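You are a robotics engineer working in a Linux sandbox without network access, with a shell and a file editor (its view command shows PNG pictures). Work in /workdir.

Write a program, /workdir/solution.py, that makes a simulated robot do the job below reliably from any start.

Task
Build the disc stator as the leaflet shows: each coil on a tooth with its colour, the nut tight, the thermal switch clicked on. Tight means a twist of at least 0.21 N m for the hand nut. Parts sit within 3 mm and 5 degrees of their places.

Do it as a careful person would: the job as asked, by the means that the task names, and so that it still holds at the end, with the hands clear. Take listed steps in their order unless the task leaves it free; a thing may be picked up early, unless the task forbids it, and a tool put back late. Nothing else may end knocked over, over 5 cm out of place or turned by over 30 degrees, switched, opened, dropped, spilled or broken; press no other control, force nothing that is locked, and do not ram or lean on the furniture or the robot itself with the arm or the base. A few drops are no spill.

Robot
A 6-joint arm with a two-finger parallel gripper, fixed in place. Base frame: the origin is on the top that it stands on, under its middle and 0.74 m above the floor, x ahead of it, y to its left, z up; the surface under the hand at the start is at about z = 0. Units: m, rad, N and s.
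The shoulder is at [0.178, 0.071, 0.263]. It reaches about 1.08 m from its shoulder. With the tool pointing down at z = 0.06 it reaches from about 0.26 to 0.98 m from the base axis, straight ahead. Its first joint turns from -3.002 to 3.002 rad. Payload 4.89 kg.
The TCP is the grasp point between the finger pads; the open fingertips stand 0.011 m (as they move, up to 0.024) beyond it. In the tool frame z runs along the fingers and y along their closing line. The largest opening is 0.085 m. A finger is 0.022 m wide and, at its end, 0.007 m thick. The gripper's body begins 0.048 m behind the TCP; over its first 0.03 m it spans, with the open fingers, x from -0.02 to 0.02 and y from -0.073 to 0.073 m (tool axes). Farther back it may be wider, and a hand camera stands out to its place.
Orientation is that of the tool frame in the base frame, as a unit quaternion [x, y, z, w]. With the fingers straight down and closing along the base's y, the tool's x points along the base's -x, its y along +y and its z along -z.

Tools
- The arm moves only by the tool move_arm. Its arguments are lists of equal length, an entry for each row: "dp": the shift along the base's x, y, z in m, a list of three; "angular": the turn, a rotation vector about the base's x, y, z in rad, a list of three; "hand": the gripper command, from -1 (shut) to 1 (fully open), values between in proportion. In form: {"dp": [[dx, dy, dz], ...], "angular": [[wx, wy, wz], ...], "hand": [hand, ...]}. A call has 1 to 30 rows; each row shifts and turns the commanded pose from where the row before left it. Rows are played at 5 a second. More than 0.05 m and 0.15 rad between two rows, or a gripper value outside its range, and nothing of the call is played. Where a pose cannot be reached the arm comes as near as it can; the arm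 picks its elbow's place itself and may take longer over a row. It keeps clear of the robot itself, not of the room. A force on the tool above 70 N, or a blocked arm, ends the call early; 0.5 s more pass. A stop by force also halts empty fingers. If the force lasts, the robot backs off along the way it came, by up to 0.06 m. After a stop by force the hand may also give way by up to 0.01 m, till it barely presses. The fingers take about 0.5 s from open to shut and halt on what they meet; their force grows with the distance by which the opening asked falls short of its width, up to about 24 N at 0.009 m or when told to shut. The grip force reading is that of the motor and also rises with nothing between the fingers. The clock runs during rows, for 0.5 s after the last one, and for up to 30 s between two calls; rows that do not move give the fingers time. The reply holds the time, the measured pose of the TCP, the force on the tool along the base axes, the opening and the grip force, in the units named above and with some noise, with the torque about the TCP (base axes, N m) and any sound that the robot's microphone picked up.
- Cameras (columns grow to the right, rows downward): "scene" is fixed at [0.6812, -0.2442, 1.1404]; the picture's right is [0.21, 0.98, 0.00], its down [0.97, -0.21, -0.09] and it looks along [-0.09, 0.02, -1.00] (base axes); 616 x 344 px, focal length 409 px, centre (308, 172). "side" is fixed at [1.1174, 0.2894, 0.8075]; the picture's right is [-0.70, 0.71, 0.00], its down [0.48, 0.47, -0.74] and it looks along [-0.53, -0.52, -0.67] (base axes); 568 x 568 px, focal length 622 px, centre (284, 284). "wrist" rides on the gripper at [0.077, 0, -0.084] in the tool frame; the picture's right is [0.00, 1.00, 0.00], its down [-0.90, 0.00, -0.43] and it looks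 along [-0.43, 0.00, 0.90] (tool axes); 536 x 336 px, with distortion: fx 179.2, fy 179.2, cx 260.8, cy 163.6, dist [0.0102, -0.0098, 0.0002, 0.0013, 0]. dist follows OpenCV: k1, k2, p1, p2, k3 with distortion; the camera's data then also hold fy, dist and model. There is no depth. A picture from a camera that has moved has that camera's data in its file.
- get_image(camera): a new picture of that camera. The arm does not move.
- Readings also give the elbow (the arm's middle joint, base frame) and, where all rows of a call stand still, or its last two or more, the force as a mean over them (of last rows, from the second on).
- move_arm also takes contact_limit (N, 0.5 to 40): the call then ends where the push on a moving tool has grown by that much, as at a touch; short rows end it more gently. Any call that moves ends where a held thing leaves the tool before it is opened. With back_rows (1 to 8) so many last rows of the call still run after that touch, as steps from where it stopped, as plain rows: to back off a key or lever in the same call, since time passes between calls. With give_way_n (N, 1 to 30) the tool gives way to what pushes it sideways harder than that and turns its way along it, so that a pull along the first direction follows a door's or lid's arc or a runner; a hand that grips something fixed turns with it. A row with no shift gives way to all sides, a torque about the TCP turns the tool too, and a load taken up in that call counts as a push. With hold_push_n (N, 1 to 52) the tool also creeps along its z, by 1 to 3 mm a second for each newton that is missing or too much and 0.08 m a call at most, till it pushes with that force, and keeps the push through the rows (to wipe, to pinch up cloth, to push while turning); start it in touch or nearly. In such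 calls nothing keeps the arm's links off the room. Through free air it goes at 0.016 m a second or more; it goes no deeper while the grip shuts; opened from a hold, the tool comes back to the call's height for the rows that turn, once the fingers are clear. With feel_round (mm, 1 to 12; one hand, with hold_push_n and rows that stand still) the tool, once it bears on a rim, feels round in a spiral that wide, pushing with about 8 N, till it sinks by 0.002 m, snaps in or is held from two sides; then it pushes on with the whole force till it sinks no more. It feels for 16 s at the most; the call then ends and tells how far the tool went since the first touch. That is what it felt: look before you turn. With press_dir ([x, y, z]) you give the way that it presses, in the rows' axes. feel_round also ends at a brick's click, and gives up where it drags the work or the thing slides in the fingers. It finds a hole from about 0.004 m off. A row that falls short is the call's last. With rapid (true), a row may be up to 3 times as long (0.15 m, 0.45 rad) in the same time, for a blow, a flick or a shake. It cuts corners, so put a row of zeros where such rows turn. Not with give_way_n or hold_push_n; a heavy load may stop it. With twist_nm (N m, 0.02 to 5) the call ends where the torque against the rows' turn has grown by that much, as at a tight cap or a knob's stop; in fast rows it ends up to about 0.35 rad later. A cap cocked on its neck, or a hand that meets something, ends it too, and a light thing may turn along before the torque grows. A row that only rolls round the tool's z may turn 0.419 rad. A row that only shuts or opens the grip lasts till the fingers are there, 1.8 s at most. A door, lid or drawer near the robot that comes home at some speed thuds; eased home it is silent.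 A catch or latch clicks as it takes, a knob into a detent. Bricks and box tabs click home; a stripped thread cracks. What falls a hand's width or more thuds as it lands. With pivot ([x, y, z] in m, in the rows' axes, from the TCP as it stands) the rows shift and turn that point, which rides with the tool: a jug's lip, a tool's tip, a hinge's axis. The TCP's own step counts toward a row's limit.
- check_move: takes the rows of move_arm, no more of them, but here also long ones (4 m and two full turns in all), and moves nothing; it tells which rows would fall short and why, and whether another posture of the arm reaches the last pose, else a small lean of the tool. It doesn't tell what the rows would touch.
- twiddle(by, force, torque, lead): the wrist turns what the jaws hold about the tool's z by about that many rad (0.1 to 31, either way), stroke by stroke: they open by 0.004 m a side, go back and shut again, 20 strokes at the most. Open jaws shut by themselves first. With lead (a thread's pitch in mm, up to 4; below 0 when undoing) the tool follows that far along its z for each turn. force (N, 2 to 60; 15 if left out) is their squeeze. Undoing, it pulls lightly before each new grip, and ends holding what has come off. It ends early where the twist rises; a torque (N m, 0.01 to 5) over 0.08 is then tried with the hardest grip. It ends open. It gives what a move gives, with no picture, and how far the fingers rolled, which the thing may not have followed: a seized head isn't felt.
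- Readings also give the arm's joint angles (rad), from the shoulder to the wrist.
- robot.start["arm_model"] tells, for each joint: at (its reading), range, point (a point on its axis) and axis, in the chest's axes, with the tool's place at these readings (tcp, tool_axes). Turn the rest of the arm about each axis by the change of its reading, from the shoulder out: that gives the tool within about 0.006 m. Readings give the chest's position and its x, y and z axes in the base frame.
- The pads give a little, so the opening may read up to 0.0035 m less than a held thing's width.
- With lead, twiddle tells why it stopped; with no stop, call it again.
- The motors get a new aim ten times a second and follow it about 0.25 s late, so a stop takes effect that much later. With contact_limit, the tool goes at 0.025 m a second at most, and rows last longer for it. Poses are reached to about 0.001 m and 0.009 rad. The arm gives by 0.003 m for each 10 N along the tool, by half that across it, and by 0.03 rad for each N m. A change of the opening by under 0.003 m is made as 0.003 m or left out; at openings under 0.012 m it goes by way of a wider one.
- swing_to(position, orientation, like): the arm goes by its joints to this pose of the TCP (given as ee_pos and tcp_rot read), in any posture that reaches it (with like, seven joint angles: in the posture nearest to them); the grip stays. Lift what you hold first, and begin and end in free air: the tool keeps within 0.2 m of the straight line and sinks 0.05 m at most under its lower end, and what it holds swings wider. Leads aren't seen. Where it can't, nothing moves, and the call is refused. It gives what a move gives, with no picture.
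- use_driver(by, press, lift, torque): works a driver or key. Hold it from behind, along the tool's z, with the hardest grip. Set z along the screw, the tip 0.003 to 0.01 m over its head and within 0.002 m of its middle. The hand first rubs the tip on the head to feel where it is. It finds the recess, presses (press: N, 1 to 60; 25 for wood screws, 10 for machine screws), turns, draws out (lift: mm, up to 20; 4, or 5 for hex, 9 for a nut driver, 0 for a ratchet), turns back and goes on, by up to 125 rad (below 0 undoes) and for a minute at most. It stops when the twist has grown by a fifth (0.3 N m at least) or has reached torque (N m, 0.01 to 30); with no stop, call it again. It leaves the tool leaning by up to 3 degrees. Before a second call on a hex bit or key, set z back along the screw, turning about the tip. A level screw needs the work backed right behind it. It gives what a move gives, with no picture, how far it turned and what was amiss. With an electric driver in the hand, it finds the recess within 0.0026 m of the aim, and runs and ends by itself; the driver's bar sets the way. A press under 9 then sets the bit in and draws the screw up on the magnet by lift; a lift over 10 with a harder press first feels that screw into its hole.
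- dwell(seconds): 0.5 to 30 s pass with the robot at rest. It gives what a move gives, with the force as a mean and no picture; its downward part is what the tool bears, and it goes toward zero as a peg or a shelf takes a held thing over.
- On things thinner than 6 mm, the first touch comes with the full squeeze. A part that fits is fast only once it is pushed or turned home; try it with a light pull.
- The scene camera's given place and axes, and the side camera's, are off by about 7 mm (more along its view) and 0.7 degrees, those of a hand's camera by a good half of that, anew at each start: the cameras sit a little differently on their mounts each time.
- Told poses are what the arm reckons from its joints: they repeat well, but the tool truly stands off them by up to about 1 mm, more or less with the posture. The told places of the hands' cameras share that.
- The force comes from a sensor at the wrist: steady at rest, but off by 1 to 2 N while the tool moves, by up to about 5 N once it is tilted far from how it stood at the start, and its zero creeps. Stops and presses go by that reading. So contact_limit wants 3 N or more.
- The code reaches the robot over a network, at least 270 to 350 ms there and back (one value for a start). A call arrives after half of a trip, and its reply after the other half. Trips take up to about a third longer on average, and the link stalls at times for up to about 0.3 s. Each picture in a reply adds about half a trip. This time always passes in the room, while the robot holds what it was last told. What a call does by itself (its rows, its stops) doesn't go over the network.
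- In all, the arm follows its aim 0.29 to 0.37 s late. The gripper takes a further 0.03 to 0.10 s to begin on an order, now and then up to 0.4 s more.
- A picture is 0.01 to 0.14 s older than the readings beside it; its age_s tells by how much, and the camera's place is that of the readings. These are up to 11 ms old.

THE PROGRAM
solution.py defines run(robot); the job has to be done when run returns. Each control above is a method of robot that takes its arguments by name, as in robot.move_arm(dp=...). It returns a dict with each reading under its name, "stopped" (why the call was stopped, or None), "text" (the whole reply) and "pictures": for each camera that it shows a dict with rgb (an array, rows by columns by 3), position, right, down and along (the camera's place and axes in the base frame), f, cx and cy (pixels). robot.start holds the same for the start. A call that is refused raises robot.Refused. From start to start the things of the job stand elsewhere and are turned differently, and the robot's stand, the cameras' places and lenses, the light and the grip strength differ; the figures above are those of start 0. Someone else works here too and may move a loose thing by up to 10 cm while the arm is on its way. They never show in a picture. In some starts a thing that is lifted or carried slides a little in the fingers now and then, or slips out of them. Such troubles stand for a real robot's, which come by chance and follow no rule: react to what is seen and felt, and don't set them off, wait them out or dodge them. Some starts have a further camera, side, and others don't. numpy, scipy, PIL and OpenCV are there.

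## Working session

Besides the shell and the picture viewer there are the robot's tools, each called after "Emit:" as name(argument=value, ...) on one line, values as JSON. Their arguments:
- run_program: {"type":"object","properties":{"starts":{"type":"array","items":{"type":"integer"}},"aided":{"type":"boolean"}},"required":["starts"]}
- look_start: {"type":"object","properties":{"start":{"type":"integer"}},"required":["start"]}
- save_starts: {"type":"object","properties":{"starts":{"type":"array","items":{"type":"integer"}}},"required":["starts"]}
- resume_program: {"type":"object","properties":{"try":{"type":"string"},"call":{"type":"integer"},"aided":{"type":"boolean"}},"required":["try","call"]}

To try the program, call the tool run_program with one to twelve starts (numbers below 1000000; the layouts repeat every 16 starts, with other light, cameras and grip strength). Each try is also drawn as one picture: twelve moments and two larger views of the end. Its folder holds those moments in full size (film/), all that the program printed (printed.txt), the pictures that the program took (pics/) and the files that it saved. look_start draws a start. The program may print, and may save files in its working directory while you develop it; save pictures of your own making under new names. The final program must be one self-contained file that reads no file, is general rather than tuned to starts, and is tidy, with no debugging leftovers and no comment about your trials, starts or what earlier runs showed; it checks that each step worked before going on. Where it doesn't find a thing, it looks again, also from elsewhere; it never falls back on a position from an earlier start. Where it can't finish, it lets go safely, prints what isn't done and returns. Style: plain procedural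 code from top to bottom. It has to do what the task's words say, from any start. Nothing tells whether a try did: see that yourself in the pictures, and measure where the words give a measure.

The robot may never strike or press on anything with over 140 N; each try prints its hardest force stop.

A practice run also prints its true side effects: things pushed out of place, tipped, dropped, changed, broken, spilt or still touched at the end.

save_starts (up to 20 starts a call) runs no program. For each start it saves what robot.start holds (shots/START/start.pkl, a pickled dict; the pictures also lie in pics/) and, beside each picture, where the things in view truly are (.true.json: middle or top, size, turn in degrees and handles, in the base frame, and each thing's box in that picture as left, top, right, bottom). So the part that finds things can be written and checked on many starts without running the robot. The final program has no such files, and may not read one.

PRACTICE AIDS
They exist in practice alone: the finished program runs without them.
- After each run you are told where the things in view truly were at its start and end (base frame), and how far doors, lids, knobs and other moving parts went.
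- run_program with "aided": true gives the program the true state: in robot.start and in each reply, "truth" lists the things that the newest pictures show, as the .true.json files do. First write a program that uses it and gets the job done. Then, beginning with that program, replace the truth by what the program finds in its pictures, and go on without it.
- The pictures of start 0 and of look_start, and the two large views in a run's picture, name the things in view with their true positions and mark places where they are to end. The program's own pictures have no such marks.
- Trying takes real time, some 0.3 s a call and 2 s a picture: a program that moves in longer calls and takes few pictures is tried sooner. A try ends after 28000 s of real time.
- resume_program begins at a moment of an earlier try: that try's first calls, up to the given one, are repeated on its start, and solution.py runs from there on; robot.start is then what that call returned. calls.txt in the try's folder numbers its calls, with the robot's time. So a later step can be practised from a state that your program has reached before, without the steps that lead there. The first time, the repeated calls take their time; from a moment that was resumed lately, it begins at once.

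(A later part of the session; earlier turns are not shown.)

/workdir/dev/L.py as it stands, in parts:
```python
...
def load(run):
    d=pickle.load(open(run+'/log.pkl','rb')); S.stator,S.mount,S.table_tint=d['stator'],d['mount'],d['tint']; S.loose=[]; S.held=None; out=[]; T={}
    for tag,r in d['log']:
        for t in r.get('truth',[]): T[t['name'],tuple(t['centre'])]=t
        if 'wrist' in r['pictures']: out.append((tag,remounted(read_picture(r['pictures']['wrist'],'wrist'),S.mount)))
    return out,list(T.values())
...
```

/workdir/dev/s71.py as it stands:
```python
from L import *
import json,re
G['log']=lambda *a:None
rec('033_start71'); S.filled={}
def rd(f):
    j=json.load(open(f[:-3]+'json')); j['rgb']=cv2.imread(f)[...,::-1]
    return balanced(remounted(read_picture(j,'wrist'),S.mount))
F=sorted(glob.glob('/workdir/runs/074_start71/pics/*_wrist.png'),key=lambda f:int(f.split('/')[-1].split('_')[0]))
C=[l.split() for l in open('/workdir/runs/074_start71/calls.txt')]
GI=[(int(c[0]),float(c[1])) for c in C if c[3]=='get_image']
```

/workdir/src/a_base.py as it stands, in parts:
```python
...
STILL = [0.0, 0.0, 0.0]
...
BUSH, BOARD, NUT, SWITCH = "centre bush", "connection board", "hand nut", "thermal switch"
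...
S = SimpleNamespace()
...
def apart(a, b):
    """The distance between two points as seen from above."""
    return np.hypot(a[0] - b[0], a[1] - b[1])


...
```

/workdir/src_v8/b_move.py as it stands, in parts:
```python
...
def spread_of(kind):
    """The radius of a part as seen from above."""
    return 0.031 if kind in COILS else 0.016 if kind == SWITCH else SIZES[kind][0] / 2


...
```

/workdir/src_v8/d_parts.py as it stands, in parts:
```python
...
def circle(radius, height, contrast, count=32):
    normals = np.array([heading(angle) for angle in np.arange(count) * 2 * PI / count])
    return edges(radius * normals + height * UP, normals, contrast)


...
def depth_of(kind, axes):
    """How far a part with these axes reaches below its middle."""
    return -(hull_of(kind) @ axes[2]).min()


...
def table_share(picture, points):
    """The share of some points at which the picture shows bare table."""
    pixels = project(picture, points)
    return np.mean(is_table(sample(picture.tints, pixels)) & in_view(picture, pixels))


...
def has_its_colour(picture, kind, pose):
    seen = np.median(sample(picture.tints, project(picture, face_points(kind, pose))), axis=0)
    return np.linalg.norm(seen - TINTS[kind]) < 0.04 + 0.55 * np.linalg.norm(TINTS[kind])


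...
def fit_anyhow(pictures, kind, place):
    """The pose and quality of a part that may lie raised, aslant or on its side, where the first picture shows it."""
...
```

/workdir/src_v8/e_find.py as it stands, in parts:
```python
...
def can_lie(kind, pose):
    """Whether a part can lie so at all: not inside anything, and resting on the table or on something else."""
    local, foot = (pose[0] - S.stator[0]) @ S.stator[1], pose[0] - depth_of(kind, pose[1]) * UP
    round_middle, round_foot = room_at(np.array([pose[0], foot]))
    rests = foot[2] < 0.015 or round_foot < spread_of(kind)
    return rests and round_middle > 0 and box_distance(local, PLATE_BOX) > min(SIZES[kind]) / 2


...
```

View /workdir/tmp/m.png

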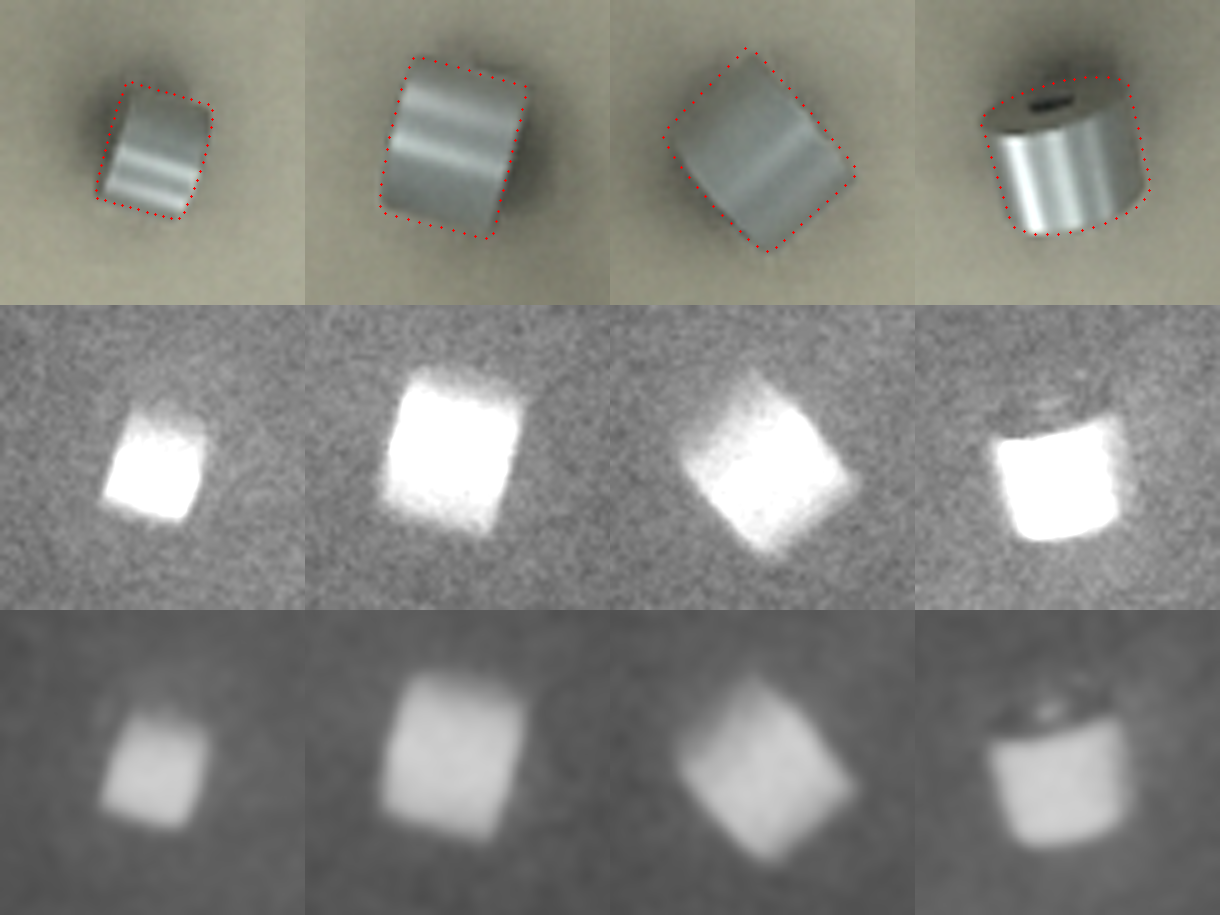

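```bash
cd /workdir/dev; cat > ex71.py <<'EOF'
from s71 import *
from multiprocessing import Pool
cv2.setNumThreads(1)
J=[json.load(open(f[:-3]+'json')) for f in F]
def ray(j):
    ax=np.column_stack([j['right'],j['down'],j['along']]); return np.array(j['position']),ax@np.array([0,-np.sin(0.2),np.cos(0.2)])
def meet(ks):
    A=np.zeros((3,3)); b=np.zeros(3); R_=[ray(J[k]) for k in ks]
    for p,d in R_: M=np.eye(3)-np.outer(d,d); A+=M; b+=M@p
    x=np.linalg.solve(A+1e-6*np.eye(3),b); return x,[np.linalg.norm(np.cross(x-p,d)) for p,d in R_],[np.linalg.norm(x-p) for p,d in R_]
groups=[]; k=78; first=77
while k<352:
    x,e,dist=meet([k,k+1,k+2])
    if max(e)<0.012 and all(abs(d-0.2)<0.015 or abs(d-0.3)<0.02 for d in dist): groups.append((first,k,x)); k+=3
    else: first=k; k+=1
def bare(p,pose): return table_share(p,pose[0]*[1,1,0]+circle(spread_of(BUSH)+0.015,0.0,STILL)[:,:3])
def one(g):
    first,k,x=g; P=[rd(F[i]) for i in (first,k,k+1,k+2)]
    pose,q=fit_anyhow(P,BUSH,x)
    if pose is None: return None
    return dict(k=k,pose=pose,q=q,col=sum(has_its_colour(p,BUSH,pose) for p in P),lie=can_lie(BUSH,pose),foot=pose[0][2]-depth_of(BUSH,pose[1]),bare=[bare(p,pose) for p in P])
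if __name__=='__main__':
    print(len(groups))
    with Pool(2) as p: out=[o for o in p.map(one,groups) if o]
    pickle.dump(out,open('/workdir/tmp/ex71.pkl','wb'))
    for o in out:
        if o['q']>0.28 and o['col']>2 and o['lie']:
            print(o['k'],'TRUE ' if apart(o['pose'][0],[0.355,-0.395])<0.02 else 'false',(o['pose'][0]-S.stator[0])@S.stator[1],'q %.2f foot %.3f'%(o['q'],o['foot']),np.round(o['bare'],2))
EOF
time OMP_NUM_THREADS=1 python3 ex71.py
```

```text
69
123 false [-0.085  0.035  0.053] q 0.30 foot 0.036 [0.   0.34 0.34 0.34]
126 false [-0.202  0.036  0.009] q 0.41 foot -0.008 [0.   0.38 0.34 0.34]
144 TRUE  [ 0.206 -0.061  0.017] q 0.55 foot -0.000 [0.88 1.   1.   1.  ]
159 false [-0.26  -0.604  0.019] q 0.29 foot -0.001 [0.34 0.47 0.41 0.47]
170 false [-0.015  0.098  0.045] q 0.33 foot 0.025 [0.22 0.34 0.38 0.44]
173 false [0.016 0.096 0.028] q 0.34 foot 0.010 [0.   0.28 0.38 0.38]
180 false [-0.202  0.16   0.005] q 0.45 foot -0.013 [0.16 0.5  0.59 0.56]
198 false [ 0.092 -0.031  0.057] q 0.31 foot 0.039 [0.25 0.41 0.34 0.31]
201 false [-0.016  0.097  0.044] q 0.35 foot 0.027 [0.34 0.41 0.34 0.47]
219 TRUE  [ 0.207 -0.06   0.018] q 0.51 foot 0.000 [0.5 1.  1.  1. ]
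248 false [-0.009  0.098  0.036] q 0.39 foot 0.018 [0.38 0.38 0.34 0.41]
251 false [-0.196  0.08   0.023] q 0.54 foot 0.005 [0.44 0.53 0.41 0.47]
267 false [-0.086 -0.038  0.022] q 0.42 foot 0.005 [0.19 0.44 0.38 0.38]
270 false [0.099 0.09  0.029] q 0.33 foot 0.011 [0.16 0.53 0.56 0.53]
277 false [-0.21   0.083  0.025] q 0.49 foot 0.007 [0.44 0.47 0.41 0.47]
300 false [-0.207 -0.14   0.049] q 0.36 foot 0.032 [0.25 0.41 0.44 0.44]
307 false [-0.019  0.097  0.043] q 0.34 foot 0.023 [0.28 0.41 0.34 0.44]
317 false [-0.021  0.097  0.027] q 0.44 foot 0.008 [0.   0.31 0.38 0.38]
329 false [-0.094  0.036  0.056] q 0.28 foot 0.038 [0.   0.44 0.47 0.47]
350 TRUE  [ 0.207 -0.062  0.019] q 0.57 foot 0.001 [0.53 1.   1.   1.  ]
real	4m10.456s
user	7m54.468s
sys	0m0.545s
```

```bash
cd /workdir; md5sum solution.py tmp/final_v8.py; wc -l solution.py; ls src; cat src/e_find.py
```

```text
2b1d8b26f5099e6abaa9c26fe833c5d2  solution.py
2b1d8b26f5099e6abaa9c26fe833c5d2  tmp/final_v8.py
1415 solution.py
a_base.py
b_move.py
c_stator.py
d_parts.py
e_find.py
f_handle.py
g_fit.py
z_gather.py
z_log.py
z_r.py
z_x.py


# ---------------------------------------------------------------- keeping track of the loose parts

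def forget(part):
    S.loose = [other for other in S.loose if other is not part]
    S.last_seen = part.pose[0] * [1, 1, 0]


def note_parts(picture, place, half):
    """Brings the list of loose parts up to date within a square; where two finds overlap the larger counts."""
    S.views = S.views[-40:] + [picture]
    S.loose = [part for part in S.loose if table_share(picture, face_points(part.kind, part.pose)) < 0.8]
    for kind in SIZES:
        for part in parts_in(picture, kind, place, half):
            overlap = [apart(other.pose[0], part.pose[0]) < 0.7 * (spread_of(kind) + spread_of(other.kind))
                       for other in S.loose]
            if all((spread_of(kind), part.sharpness) > (spread_of(other.kind), other.sharpness)
                   for other, clash in zip(S.loose, overlap) if clash):
                S.loose = [other for other, clash in zip(S.loose, overlap) if not clash] + [part]
    log('parts', [(p.kind[:6], p.pose[0], round(p.quality, 2)) for p in S.loose if apart(p.pose[0], place) < half])


def known(kind):
    return [part for part in S.loose if part.kind == kind and not part.is_stuck]


def is_accounted_for(place, picture):
    """Whether a known part, loose or fitted, shows in the picture where this place does."""
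    sight = (place - picture.position) / np.linalg.norm(place - picture.position)
    taken = S.loose + sum(S.filled.values(), [])
    return any(np.linalg.norm(np.cross(other.pose[0] - place, sight)) < 0.015 for other in taken)


def can_lie(kind, pose):
    """Whether a part can lie so at all: not inside anything, and resting on the table or on something else."""
    local, foot = (pose[0] - S.stator[0]) @ S.stator[1], pose[0] - depth_of(kind, pose[1]) * UP
    round_middle, round_foot = room_at(np.array([pose[0], foot]))
    rests = foot[2] < 0.015 or round_foot < spread_of(kind)
    return rests and round_middle > 0 and box_distance(local, PLATE_BOX) > min(SIZES[kind]) / 2


def examine(kind, place, picture):
    """Looks from three more sides at a place seen in a picture, and notes a part of this kind, however it lies."""
    pictures = [picture] + [look_at(place, 0.2, yaw, 0.1) for yaw in (0.0, 2.1, 4.2)]
    pose, quality = fit_anyhow(pictures, kind, place)
    log('examine', kind, place, pose and (pose[0], pose[1][:, 2]), quality, pose and [has_its_colour(p, kind, pose) for p in pictures])
    if quality > (0.7 if kind == SWITCH else 0.45) and sum(has_its_colour(view, kind, pose) for view in pictures) > 2:
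        if can_lie(kind, pose) and not all(is_accounted_for(pose[0], view) for view in pictures):
            axes = pose[1] if pose[1][2, 2] > 0 else turned_over(pose[1])
            S.loose.append(loose_part(kind, (pose[0], axes), quality, quality / np.sqrt(0.15), is_flat=False))


def odd_places(picture, kind, place, half):
    """Places where the picture hints at a part that does not lie flat on the table; the likeliest first."""
    hints = []
    for rest in resting_poses(kind, place, toppled=True):
        for lift in (0.0, 0.012, 0.024, 0.048):
            for pose in search(picture, kind, shifted(rest, lift * UP), half, most=100):
                if has_its_colour(picture, kind, pose) and can_lie(kind, pose):
                    pose, quality = refine([picture], kind, pose, ANYHOW)
                    hints.append((quality, pose[0]))
    places = []
    for quality, hint in sorted(hints, key=lambda hint: -hint[0]):
        if quality > 0.45 and all(apart(hint, other) > 0.025 for other in places):
            places.append(hint)
            log('hint', kind, hint, quality, is_accounted_for(hint, picture))
    return [hint for hint in places if not is_accounted_for(hint, picture)]


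def overview(yaw=None):
    """Views that together show the table round the stator: the place looked at, the distance and the yaw."""
    places = [(0.12, 0.3), (-0.1, 0.3), (-0.14, 0), (-0.1, -0.3), (0.12, -0.3), (0.12, 0)]
    return [(on_stator(x, y, 0), 0.36, yaw) for x, y in places]


def survey(place, distance=0.28, yaw=None):
    note_parts(look_at(place, distance, yaw), place, 0.85 * distance)


def look_for(kind, count):
    """Searches until so many loose parts of a kind are known: first for flat ones, then for those that lie anyhow."""
    near = [(S.last_seen, distance, yaw) for distance, yaw in ((0.28, None), (0.22, 0.0), (0.22, 2.1), (0.22, 4.2))
            if S.last_seen is not None]
    far = [(on_stator(x, y, 0), 0.25, yaw) for yaw in (None, 2.5)
           for x, order in ((0.07, 1), (0.28, -1), (-0.14, 1)) for y in (-0.48, -0.22, 0.04, 0.3)[::order]]
    for view in near + overview(yaw=0.0):
        if len(known(kind)) < count:
            survey(*view)
    for place, distance, yaw in near + far:
        if len(known(kind)) < count:
            survey(place, distance, yaw)
        if len(known(kind)) < count:
            for hint in odd_places(S.views[-1], kind, place, 0.85 * distance)[:2]:
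                if len(known(kind)) < count:
                    examine(kind, hint, S.views[-1])
    if len(known(kind)) < count:
        raise Unfinished(f"a {kind} was not found within reach")


def follow(part, picture):
    """Corrects a part's pose from a close picture; false if the picture does not show it there."""
    pose = part.pose
    if not part.is_flat:
        return has_its_colour(picture, part.kind, pose)
    for _ in range(2):
        pose, quality = refine([picture], part.kind, pose, ON_TABLE)
    log('follow', part.kind, pose[0], pose[0] - part.pose[0], turn_between(part.pose[1], pose[1])[2], quality)
    if quality < (0.76 if part.kind in COILS else 0.62) or not has_its_colour(picture, part.kind, pose):
        return False
    part.pose = pose
    return True


def confirm(part, picture):
    """Follows a part in a picture or, as shadows and reflections may hide it, in a few from elsewhere."""
    for pitch in (0.25, -0.2, None):
        if follow(part, picture):
            return
        is_gone = table_share(picture, face_points(part.kind, part.pose)) > 0.8
        if pitch is None or is_gone:
            break
        picture = look_at(part.pose[0], 0.22, pitch=pitch)
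    forget(part)
    if not is_gone:
        examine(part.kind, part.pose[0], picture)
    raise Setback(f"the {part.kind} is not as it was seen before")


def end_darkness(picture, pose, end):
    """How much darker the middle of one end of the switch is than its rim."""
    face = np.array([[x, y, end * SIZES[SWITCH][2] / 2] for x in (-0.003, 0, 0.003, -0.0088, 0.0088)
                     for y in (-0.001, 0, 0.001)])
    green = sample(picture.rgb, project(picture, pose[0] + face @ pose[1].T))[:, 1]
    return 1 - green[:9].mean() / green[9:].mean()


def read_switch(part):
    """Makes sure how the switch lies, and turns its pose so that the socket is at the end against z."""
    picture = look_at(part.pose[0], 0.17, pitch=0.25)
    seen = parts_in(picture, SWITCH, part.pose[0], 0.02)
    if not seen:
        forget(part)
        raise Setback("the thermal switch is not where it was seen")
    part.pose, darkness = seen[0].pose, {}
    for end in (1, -1):
        normal = end * part.pose[1][:, 2]
        for yaw, pitch in ((bearing(normal), -0.4), (bearing(-normal), 0.85)):
            if abs(normal[2]) < 0.5 and end not in darkness:
                picture = look_at(part.pose[0], 0.17, yaw, pitch)
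                follow(part, picture)
            sight = picture.position - part.pose[0]
            if normal @ sight > 0.4 * np.linalg.norm(sight):
                darkness[end] = end_darkness(picture, part.pose, end) - 0.15
    log('switch', part.pose, darkness)
    if not darkness:
        raise Setback("neither end of the thermal switch could be seen")
    if darkness.get(1, 0) > darkness.get(-1, 0):
        part.pose = part.pose[0], turned_over(part.pose[1])
    part.is_read = True
```

```bash
cd /workdir; cat src/a_base.py src/b_move.py
```

```text
"""Builds the disc stator: nine coils, the centre bush, the connection board, the hand nut, the thermal switch.

A pose is a pair (position, axes) in the base frame. A part's pose is that of its middle, with z up when fitted.
"""
from contextlib import suppress
from types import SimpleNamespace

import cv2
import numpy as np
from scipy.optimize import least_squares
from scipy.spatial.transform import Rotation

PI = np.pi
UP = np.array([0.0, 0.0, 1.0])
STILL = [0.0, 0.0, 0.0]

# The arm and its hand.
SHOULDER = np.array([0.06, 0.0, 0.263])
UPPER_ARM, FOREARM, SIDE_OFFSET, WRIST_LINK, HAND_LENGTH = 0.425, 0.392, 0.134, 0.1, 0.242
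ROLL_LIMIT, FOLD_LIMIT = 2.93, 1.1
FULL_OPENING, GRIP_PLAY, LOOK_BACK = 0.085, 0.014, 0.11
CAMERA_PLACE, CAMERA_TILT = np.array([0.0768, 0.0, -0.0845]), 0.4455
CLEAR_ROWS = 187

# What stands round the work: the robot's raised plate and its post and, seen from the stator, leaflets and another job.
STAND_MIDDLE, STAND_HALF = np.array([0.015, -0.02, 0.08]), np.array([0.135, 0.195, 0.02])
POST = (-0.087, -0.17, 0.03, 1.0)
LEAFLET_GAP, LEAFLET_SLOPE, LEAFLET_TOP, WALL_GAP = 0.2, np.radians(58), 0.265, 0.44
LEAFLET_MIDDLES, LEAFLET_HALF, LEAFLET_LEEWAY = np.array([-0.012, 0.65]), 0.25, 0.025
OTHER_JOB_MIDDLE, OTHER_JOB_BOXES = np.array([0.0, 0.72, 0.0]), ((0.13, 0.27, 0.04), (0.13, 0.16, 0.14))
CLUTTER_TOP = 0.03

# The stator, in its own frame: x points from the stud to the switch holder.
PLATE_HALF, PLATE_TOP, SEAT, TOOTH_TOP, STUD_TOP = 0.111, 0.010, 0.022, 0.049, 0.076
PLATE_BOX = (PLATE_HALF, PLATE_HALF, PLATE_TOP)
COIL_RING, DOT_RING, DOT_RADIUS = 0.061, 0.0635, 0.0063
TAB_RING, BOARD_SEAT, NUT_SEAT, NUT_TRAVEL = 0.100, 0.046, 0.064, 0.009
STATOR_PILLARS = ((0, 0, 0.088, 0.05), (0, 0, 0.045, 0.065), (0, 0, 0.016, 0.081), (0.1, 0, 0.015, 0.032),
                  (0, 0.1, 0.013, 0.032), (0, -0.1, 0.013, 0.032))
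TOOTH_ANGLES = (np.arange(9) + 0.5) * 2 * PI / 9
THREAD_PITCH, NUT_TWISTS = 1.5, (0.3, 0.3, 0.3, 0.3, 0.27, 0.24)

# The parts: their sizes, and their tints (log red/green, log blue/green) beside the table's.
COILS = ("red coil", "yellow coil", "blue coil")
BUSH, BOARD, NUT, SWITCH = "centre bush", "connection board", "hand nut", "thermal switch"
ROUND = (BUSH, BOARD, NUT)
SIZES = {**{coil: (0.044, 0.051, 0.024) for coil in COILS}, BUSH: (0.034, 0.034, 0.024),
         BOARD: (0.090, 0.090, 0.018), NUT: (0.032, 0.032, 0.016), SWITCH: (0.0206, 0.0146, 0.026)}
TINTS = {"red coil": (0.65, 0.05), "yellow coil": (0.13, -0.56), "blue coil": (-0.24, 0.49), BUSH: (-0.07, 0.10),
         BOARD: (-0.18, -0.22), NUT: (0.13, -0.48), SWITCH: (-0.04, 0.08)}
CONTRASTS = {"red coil": (2.2, -1.1, -1.1), "yellow coil": (1.0, 1.0, -2.0), "blue coil": (-1.1, -1.1, 2.2),
             BUSH: (-5.0, 0.0, 5.0), BOARD: (2.5, -2.5, 0.0), NUT: (3.0, 1.5, -4.5), SWITCH: (0.0, 0.5, 1.5)}
COIL_GRIPS = ((0.0, 0.0, 0.0, 0.044, 0.0), (0.0087, 0.0022, 1.222, 0.048, 0.0), (0.0, 0.0053, 0.733, 0.053, 0.3),
              (0.0, 0.0, 0.18, 0.046, 0.8))
COIL_HOLE = np.array([[-0.0146, 0.008, 0], [-0.0146, -0.008, 0], [0.0146, -0.0186, 0], [0.0146, 0.0186, 0]])
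COIL_WALL = 0.0074

# How far a part may be shifted along, and turned about, the base's axes when it is fitted to a picture.
ON_TABLE, ON_SEAT = (0.005, 0.005, 0.0, 0.0, 0.0, 0.2), (0.002, 0.002, 0.0, 0.0, 0.0, 0.03)
IN_HAND, ANYHOW = (0.0001, 0.0001, 0.004, 0.0, 0.0, 0.0), (0.005, 0.005, 0.005, 0.2, 0.2, 0.2)

S = SimpleNamespace()


class Setback(Exception):
    """A step went wrong and may be tried again."""


class Unfinished(Exception):
    """The job cannot be carried on."""


# ---------------------------------------------------------------- poses

def turn(vector):
    return cv2.Rodrigues(np.array(vector, float))[0]


def turn_between(axes_from, axes_to):
    return Rotation.from_matrix(axes_to @ axes_from.T).as_rotvec()


def heading(angle):
    return np.array([np.cos(angle), np.sin(angle), 0.0])


def bearing(vector):
    return np.arctan2(vector[1], vector[0])


def apart(a, b):
    """The distance between two points as seen from above."""
    return np.hypot(a[0] - b[0], a[1] - b[1])


def compose(a, b):
    return a[0] + a[1] @ b[0], a[1] @ b[1]


def invert(pose):
    return -pose[1].T @ pose[0], pose[1].T


def shifted(pose, shift):
    return pose[0] + shift, pose[1]


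def backed(pose, distance):
    """The tool pose drawn back along the fingers."""
    return shifted(pose, -distance * pose[1][:, 2])


def tool_axes(yaw, pitch=0.0):
    """Fingers down with the camera towards yaw; a positive pitch raises the camera's side."""
    return turn(yaw * UP) @ np.diag([1.0, -1.0, -1.0]) @ turn([0, pitch, 0])


# ---------------------------------------------------------------- the arm's posture

def posture_of(pose):
    """Swing of the base, reach and height of the forearm's end, and the three angles of the wrist.

    S.wrist is 1 while the wrist stands ahead of the forearm's end, and -1 while it is folded back.
    """
    side, along = pose[1][:, 0], pose[1][:, 2]
    wrist = pose[0] - HAND_LENGTH * along - SHOULDER
    swing = bearing(wrist) - np.arcsin(SIDE_OFFSET / max(np.hypot(*wrist[:2]), SIDE_OFFSET))
    ahead, left = heading(swing), heading(swing + PI / 2)
    link = np.cross(along, left)
    link /= np.linalg.norm(link)
    dip = np.arctan2(-link[2], link @ ahead) + (1 - S.wrist) * PI / 2
    link *= S.wrist
    end = wrist - WRIST_LINK * link
    return np.array([swing, end @ ahead, end[2], dip, S.wrist * np.arccos(along @ left),
                     np.arctan2(np.cross(side, link) @ along, -link @ side)])


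def pose_of(posture):
    swing, reach, height, dip, lean, roll = posture
    link = turn(swing * UP) @ turn([0, dip, 0])
    wrist = SHOULDER + turn(swing * UP) @ [reach, SIDE_OFFSET, height] + WRIST_LINK * link[:, 0]
    axes = link @ turn([PI / 2 - lean, 0, 0]) @ np.diag([-1.0, 1.0, -1.0]) @ turn(roll * UP)
    return wrist + HAND_LENGTH * axes[:, 2], axes


def joints_of(posture):
    """The joint angles, as the robot reads them."""
    swing, reach, height, dip, lean, roll = posture
    stretch = reach ** 2 + height ** 2 - UPPER_ARM ** 2 - FOREARM ** 2
    elbow = np.arccos(np.clip(stretch / (2 * UPPER_ARM * FOREARM), -1, 1))
    shoulder = np.arctan2(reach, height) - np.arctan2(FOREARM * np.sin(elbow), UPPER_ARM + FOREARM * np.cos(elbow))
    return np.array([swing, shoulder, 0.0, elbow, shoulder + elbow - dip, lean, roll])


def reach_to_spare(posture):
    """How far the posture is from the arm's limits and the forearm from the post; below zero it is out of reach."""
    stretch, joints = np.hypot(posture[1], posture[2]), joints_of(posture)
    ahead, left, _ = (np.array(POST[:3]) - SHOULDER) @ turn(posture[0] * UP)
    post = np.hypot(max(min(UPPER_ARM * np.sin(joints[1]), posture[1]) - ahead, 0), min(left, 0))
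    return min(stretch - 0.16, 0.805 - stretch, posture[1] - 0.08, post - 0.082, 0.03 - min(left, ahead),
               0.2 * (ROLL_LIMIT - abs(joints[6])), 0.2 * (joints[4] + FOLD_LIMIT))


def tip_length(opening):
    """How far the fingertips stand beyond the TCP."""
    return 0.024 - 0.057 + np.sqrt(0.057 ** 2 - (opening / 2 - 0.0063) ** 2)


# ---------------------------------------------------------------- pictures

def project(picture, points):
    x, y, z = ((points - picture.position) @ picture.axes).T
    z = np.maximum(z, 1e-3)
    x, y = np.clip(x / z, -2, 2), np.clip(y / z, -2, 2)
    k1, k2, p1, p2, k3 = picture.dist
    r2 = x * x + y * y
    gain = 1 + r2 * (k1 + r2 * (k2 + r2 * k3))
    u = x * gain + 2 * p1 * x * y + p2 * (r2 + 2 * x * x)
    v = y * gain + 2 * p2 * x * y + p1 * (r2 + 2 * y * y)
    return np.stack([u.T, v.T], -1) * picture.focal + picture.centre


def remounted(picture, mount):
    """The picture with its camera shifted and turned a little on its mount."""
    position, axes = compose((picture.position, picture.axes), (mount[:3], turn(mount[3:])))
    return SimpleNamespace(**{**vars(picture), "position": position, "axes": axes})


def read_picture(shot, camera):
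    axes = Rotation.from_matrix(np.column_stack([shot["right"], shot["down"], shot["along"]])).as_matrix()
    rgb = np.asarray(shot["rgb"], np.float32)
    return SimpleNamespace(rgb=rgb, position=np.array(shot["position"], float), axes=axes,
                           focal=np.array([shot["f"], shot.get("fy", shot["f"])]),
                           centre=np.array([shot["cx"], shot["cy"]]), dist=shot.get("dist", np.zeros(5)),
                           rows=CLEAR_ROWS if camera == "wrist" else len(rgb))


def sample(image, pixels):
    pixels = np.asarray(pixels, np.float32)
    grid = pixels if pixels.ndim == 3 else pixels[None]
    values = cv2.remap(image, grid, None, cv2.INTER_CUBIC, borderMode=cv2.BORDER_REPLICATE)
    return values if pixels.ndim == 3 else values[0]


def in_view(picture, pixels):
    """Which pixels lie in the part of the picture that the fingers never hide."""
    u, v = pixels[..., 0], pixels[..., 1]
    return (u > 2) & (u < picture.rgb.shape[1] - 3) & (v > 2) & (v < picture.rows - 3)


def square(half, step):
    """Points of a level square grid round the origin."""
    line = np.arange(-round(half / step), round(half / step) + 1) * step
    x, y = np.meshgrid(line, line)
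    return np.stack([x, y, np.zeros_like(x)], -1)


def tint(rgb):
    logs = np.log(np.maximum(rgb, 0) + 4)
    return np.stack([logs[..., 0] - logs[..., 1], logs[..., 2] - logs[..., 1]], -1)


# ---------------------------------------------------------------- keeping clear

def hand_balls(opening):
    """Balls that cover the hand, in the tool frame: x, y, z, radius and the room wanted round each."""
    y, tip = opening / 2, tip_length(opening)
    finger = [(x, y + 0.004, tip - z, 0.005, 0.003) for x in (-0.006, 0.006) for z in (0.005, 0.016, 0.028)]
    finger += [(0, y + 0.016, tip - 0.052, 0.016, 0.008), (0, 0.022 + 0.7 * y, -0.06, 0.022, 0.012)]
    body = [(0, 0, -0.088, 0.04, 0.015), (0, 0, -0.13, 0.042, 0.015), (0, 0, -0.19, 0.045, 0.02),
            (-0.042, 0, -0.08, 0.024, 0.012), (-0.042, 0, -0.105, 0.024, 0.012), (0.082, 0, -0.097, 0.021, 0.015)]
    return np.array(finger + [(x, -y, *rest) for x, y, *rest in finger] + body)


def arm_balls(pose, posture):
    """Balls that cover the wrist and the forearm, in the base frame."""
    ahead, shoulder = heading(posture[0]), joints_of(posture)[1]
    elbow = SHOULDER + UPPER_ARM * (np.sin(shoulder) * ahead + np.cos(shoulder) * UP)
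    end = SHOULDER + posture[1] * ahead + posture[2] * UP
    wrist = [pose[0] - HAND_LENGTH * pose[1][:, 2], end + SIDE_OFFSET * heading(posture[0] + PI / 2), end]
    return np.array([(*point, 0.06, 0.03) for point in wrist]
                    + [(*(end + share * (elbow - end)), 0.045, 0.01) for share in (0.25, 0.5)])


def box_distance(points, half):
    beyond = np.abs(points) - half
    return np.linalg.norm(np.maximum(beyond, 0), axis=-1) + np.minimum(beyond.max(-1), 0)


def pillar_distance(points, pillars):
    """Distance to the nearest of some upright cylinders, each given as x, y, radius and top."""
    pillars = np.array(pillars)
    radial = np.linalg.norm(points[:, None, :2] - pillars[:, :2], axis=2)
    return box_distance(np.stack([radial, np.abs(points[:, 2:]) + 0 * radial], -1), pillars[:, 2:]).min(1)


def room_at(points, ignore=None, leeway=0.0):
    """Distance from points to all that stands on the table; ignore is a loose part or the stator.

    The leaflets do not stand at an exact place: leeway is how much nearer they are taken to be.
    """
    local = (points - S.stator[0]) @ S.stator[1]
    face = (local[:, 0] + LEAFLET_GAP) * np.sin(LEAFLET_SLOPE) + local[:, 2] * np.cos(LEAFLET_SLOPE)
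    side = np.abs(local[:, 1:2] - LEAFLET_MIDDLES).min(1) - LEAFLET_HALF
    leaflet = np.max([face, side, local[:, 2] - LEAFLET_TOP], axis=0) - leeway
    if ignore is not None and ignore is not S.stator:
        leaflet = np.maximum(leaflet, 0.06 - np.linalg.norm(points - ignore.pose[0], axis=1))
    distances = [leaflet, local[:, 0] + WALL_GAP, box_distance(points - STAND_MIDDLE, STAND_HALF)]
    distances += [box_distance(local - OTHER_JOB_MIDDLE, half) for half in OTHER_JOB_BOXES]
    pillars = [POST] + [(*part.pose[0][:2], spread_of(part.kind), part.top) for part in S.loose if part is not ignore]
    if ignore is not S.stator:
        distances += [box_distance(local, PLATE_BOX), pillar_distance(local, STATOR_PILLARS)]
    return np.min(distances + [pillar_distance(points, pillars)], axis=0)


def spread_of(kind):
    """The radius of a part as seen from above."""
    return 0.031 if kind in COILS else 0.016 if kind == SWITCH else SIZES[kind][0] / 2


def crowding(pose, opening, ignore=None, floor=0.0, load=None):
    """Zero where hand and arm have all the room they want, and one more for each place where they come to touch."""
    balls = hand_balls(opening) if load is None else np.vstack([hand_balls(opening), load])
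    balls[:, :3] = pose[0] + balls[:, :3] @ pose[1].T
    arm = arm_balls(pose, posture_of(pose))
    leeway = np.repeat([LEAFLET_LEEWAY if ignore is None else 0.0, 0.0], [len(balls), len(arm)])
    balls = np.vstack([balls, arm])
    room = np.minimum(room_at(balls[:, :3], ignore, leeway), balls[:, 2] - floor) - balls[:, 3]
    return (np.maximum(1 - room / balls[:, 4], 0) ** 2).sum()


def strain(pose, opening, ignore=None, floor=0.0):
    """The crowding of a pose, with a little more near the arm's limits; infinite where the arm cannot be."""
    posture = posture_of(pose)
    spare, arm = reach_to_spare(posture), arm_balls(pose, posture)
    if spare < 0 or (room_at(arm[:, :3]) < arm[:, 3]).any():
        return np.inf
    return crowding(pose, opening, ignore, floor) + 0.1 * max(1 - spare / 0.03, 0) ** 2


def load_balls():
    """Balls round the foot of the held part, in the tool frame."""
    if S.held is None:
        return None
    radius, depth = spread_of(S.held.kind), SIZES[S.held.kind][2] / 2
    level = here()[1].T
    foot = S.held.pose[0] - depth * level @ UP
    return np.array([(*(foot + level @ (radius * heading(a))), 0.0, 0.008) for a in np.arange(8) * PI / 4])


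# ---------------------------------------------------------------- moving

def here():
    return np.array(S.now["ee_pos"]), Rotation.from_quat(S.now["tcp_rot"]).as_matrix()


def note(reply):
    """Keeps the readings of a reply. Fingers that have lost their part may shut on anything, so they are freed."""
    S.now = reply
    if S.held is not None and reply["opening"] < S.held.width - 0.008:
        kind, S.held, S.last_seen = S.held.kind, None, here()[0] * [1, 1, 0]
        set_opening(reply["opening"] + GRIP_PLAY)
        play(*rows_through([shifted(here(), 0.04 * UP)]))
        raise Setback(f"the {kind} slipped out of the fingers")
    return reply


def play(shifts, turns, **options):
    """Plays rows with the present grip; returns why they ended early, or None."""
    command = float(np.clip(2 * S.opening / FULL_OPENING - 1, -1, 1))
    for first in range(0, len(shifts), 30):
        rows = slice(first, first + 30)
        reply = note(S.robot.move_arm(dp=np.array(shifts[rows]).tolist(), angular=np.array(turns[rows]).tolist(),
                                      hand=[command] * len(shifts[rows]), **options))
        if reply["stopped"] or "out of reach" in reply["text"]:
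            return reply["stopped"] or "out of reach"
    return None


def rows_through(poses, step=0.048, angle=0.145):
    shifts, turns = [], []
    for a, b in zip([here()] + poses, poses):
        shift, rotation = b[0] - a[0], turn_between(a[1], b[1])
        count = int(max(np.linalg.norm(shift) / step, np.linalg.norm(rotation) / angle)) + 1
        shifts += [shift / count] * count
        turns += [rotation / count] * count
    return shifts, turns


def glide(*poses):
    """Moves through some poses; an arm that cannot go on rises a little, to where it has more reach to spare."""
    trouble = play(*rows_through(list(poses)))
    if trouble == "out of reach":
        steps = [shifted(here(), rise * UP + 0.04 * heading(k * PI / 4)) for rise in (0.06, 0.02) for k in range(8)]
        play(*rows_through([max(steps, key=lambda pose: reach_to_spare(posture_of(pose)) + 0.25 * pose[0][2])]))
    if trouble:
        raise Setback(f"the arm stopped on its way: {trouble}")


def settle(pose):
    """Moves straight to a pose close by and takes out what error is left."""
    for _ in range(2):
        if np.linalg.norm(here()[0] - pose[0]) > 0.0006 or np.linalg.norm(turn_between(here()[1], pose[1])) > 0.01:
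            glide(pose)


def feel_to(pose, force=6):
    """Moves slowly straight to a pose; true if it met something on the way."""
    return play(*rows_through([pose], step=0.004), contact_limit=force) is not None


def set_opening(opening):
    S.opening = opening
    play([STILL], [STILL])


def well_reached(poses):
    """Those of some poses that lie well within reach, or else those that lie barely within it, or else all."""
    spares = np.array([reach_to_spare(posture_of(pose)) for pose in poses])
    margin = next(margin for margin in (0.008, 0.002, -np.inf) if spares.max() > margin)
    return [pose for pose, spare in zip(poses, spares) if spare > margin]


def route(goal):
    """The lowest clear way to a pose: straight up, round the base, and straight down; None if there is none.

    From a tight place, a way will do that gets no tighter.
    """
    start = here()
    first, last = posture_of(start), posture_of(goal)
    count = int(max(np.abs(last - first) / [0.07, 0.04, 1, 0.1, 0.1, 0.1])) + 1
    line = [pose_of(first + (last - first) * share) for share in np.linspace(0, 1, count + 1)]
    slope = np.linspace(start[0][2], goal[0][2], count + 1)
    heights = np.arange(slope.min(), max(slope.max(), 0.45) + 0.01, 0.01)
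    columns = [well_reached([(np.array([*position[:2], z]), axes) for z in heights]) for position, axes in line]
    opening, load, options = max(S.now["opening"], S.opening), load_balls(), []
    limit = 1 + min(crowding(pose, opening, floor=CLUTTER_TOP, load=load) for pose in columns[0])
    for height in heights[::2]:
        way = [min(column, key=lambda pose: abs(pose[0][2] - max(z, height))) for column, z in zip(columns, slope)]
        worst = max(crowding(pose, opening, floor=CLUTTER_TOP, load=load) for pose in way)
        if worst < limit:
            options.append((worst + 0.5 * height, way + [goal]))
        if worst < 0.15:
            break
    log('route', worst, goal[0]) if not options else None
    return min(options, key=lambda option: option[0])[1] if options else None


def travel(goal):
    way = route(goal)
    if way is None:
        raise Setback("the arm has no clear way")
    glide(*way)


def within_reach(*poses):
    """Asks the robot whether it can travel to the first pose and go on straight through the others."""
    way = route(poses[0])
    if way is None:
        return False
    shifts, turns = rows_through(way[:-1:len(way) // 16 + 1] + way[-2:] + list(poses[1:]), step=2.0, angle=2.0)
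    return not S.robot.check_move(dp=np.array(shifts).tolist(), angular=np.array(turns).tolist(),
                                  hand=[1.0] * len(shifts)).get("would fall short")


def take_posture(posture):
    """Swings the arm into a posture by its joints, unless it stands so already."""
    joints, (position, axes) = joints_of(posture), pose_of(posture)
    if np.abs(joints - S.now["joint angles"]).max() > 0.3:
        with suppress(S.robot.Refused):
            note(S.robot.swing_to(position=position.tolist(), orientation=Rotation.from_matrix(axes).as_quat().tolist(),
                                  like=joints.tolist()))
    S.wrist = np.sign(S.now["joint angles"][5])
    if np.abs(joints - S.now["joint angles"]).max() > 0.3:
        raise Setback("the arm found no way into the posture that it needs")


def fold_wrist(side):
    """Folds the wrist back (-1) or ahead (1), in free air on the open side of the stator."""
    if S.wrist != side:
        swing = bearing(S.stator[0] - SHOULDER) + 0.3
        before, after = (np.array([swing, 0.42, 0.18, (1 - s) * PI / 2, s * PI / 2, 0]) for s in (S.wrist, side))
        travel(pose_of(before))
        take_posture(after)


def effort(pose):
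    """A small cost for the way from the present pose."""
    return 0.01 * np.abs(posture_of(pose) - posture_of(here()))[[0, 3, 4, 5]].sum()


# ---------------------------------------------------------------- looking

def is_table(tints):
    return (np.abs(tints[..., 1] - tints[..., 0]) < 0.07) & (np.abs(tints.sum(-1)) < 0.12)


def balanced(picture):
    """The picture with its colours scaled so that the bare table is about one, and its saturation as a fourth."""
    rgb = picture.rgb / np.float32(np.exp([S.table_tint[0], 0, S.table_tint[1]]))
    tints = tint(cv2.GaussianBlur(rgb, (0, 0), 1.2))
    green = rgb[:picture.rows, :, 1]
    table = green[is_table(tints[:picture.rows]) & (green > np.median(green) / 2)]
    level = np.median(table) if table.size > 2000 else np.percentile(green, 85)
    layers = np.dstack([rgb, np.ptp(rgb, axis=2)]) / np.float32(level)
    return SimpleNamespace(**vars(picture), layers=layers, tints=tints)


def take_picture(camera="wrist"):
    picture = read_picture(S.robot.get_image(camera=camera)["pictures"][camera], camera)
    return balanced(remounted(picture, S.mount) if camera == "wrist" else picture)


def viewpoint(target, distance, yaw, pitch):
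    """The tool pose that shows the target a little above the middle of the wrist picture."""
    axes, angle = tool_axes(yaw, pitch), 0.2 - CAMERA_TILT
    return target - axes @ (CAMERA_PLACE + distance * np.array([np.sin(angle), 0, np.cos(angle)])), axes


def look_at(target, distance, yaw=None, pitch=0.0):
    """Takes a wrist picture of a point from a clear pose near the given yaw and pitch, or else from farther off."""
    for far, tilts in ((1.0, (0.0, -0.25, 0.25, 0.5)), (1.5, (0.0, 0.3, 0.6, 0.9))):
        options = []
        for direction in (yaw or 0.0) + np.arange(16) * PI / 8:
            for tilt in tilts:
                pose = viewpoint(target, far * distance, direction, pitch + tilt)
                cost = strain(pose, FULL_OPENING, floor=CLUTTER_TOP)
                if cost < 1:
                    wish = effort(pose) if yaw is None else 0.5 * (1 - np.cos(direction - yaw))
                    options.append((cost + wish + 0.2 * abs(tilt), pose))
        for _, pose in sorted(options, key=lambda option: option[0])[:8]:
            if within_reach(pose):
                travel(pose)
                return take_picture()
    log('noview', target)
    return take_picture()
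```

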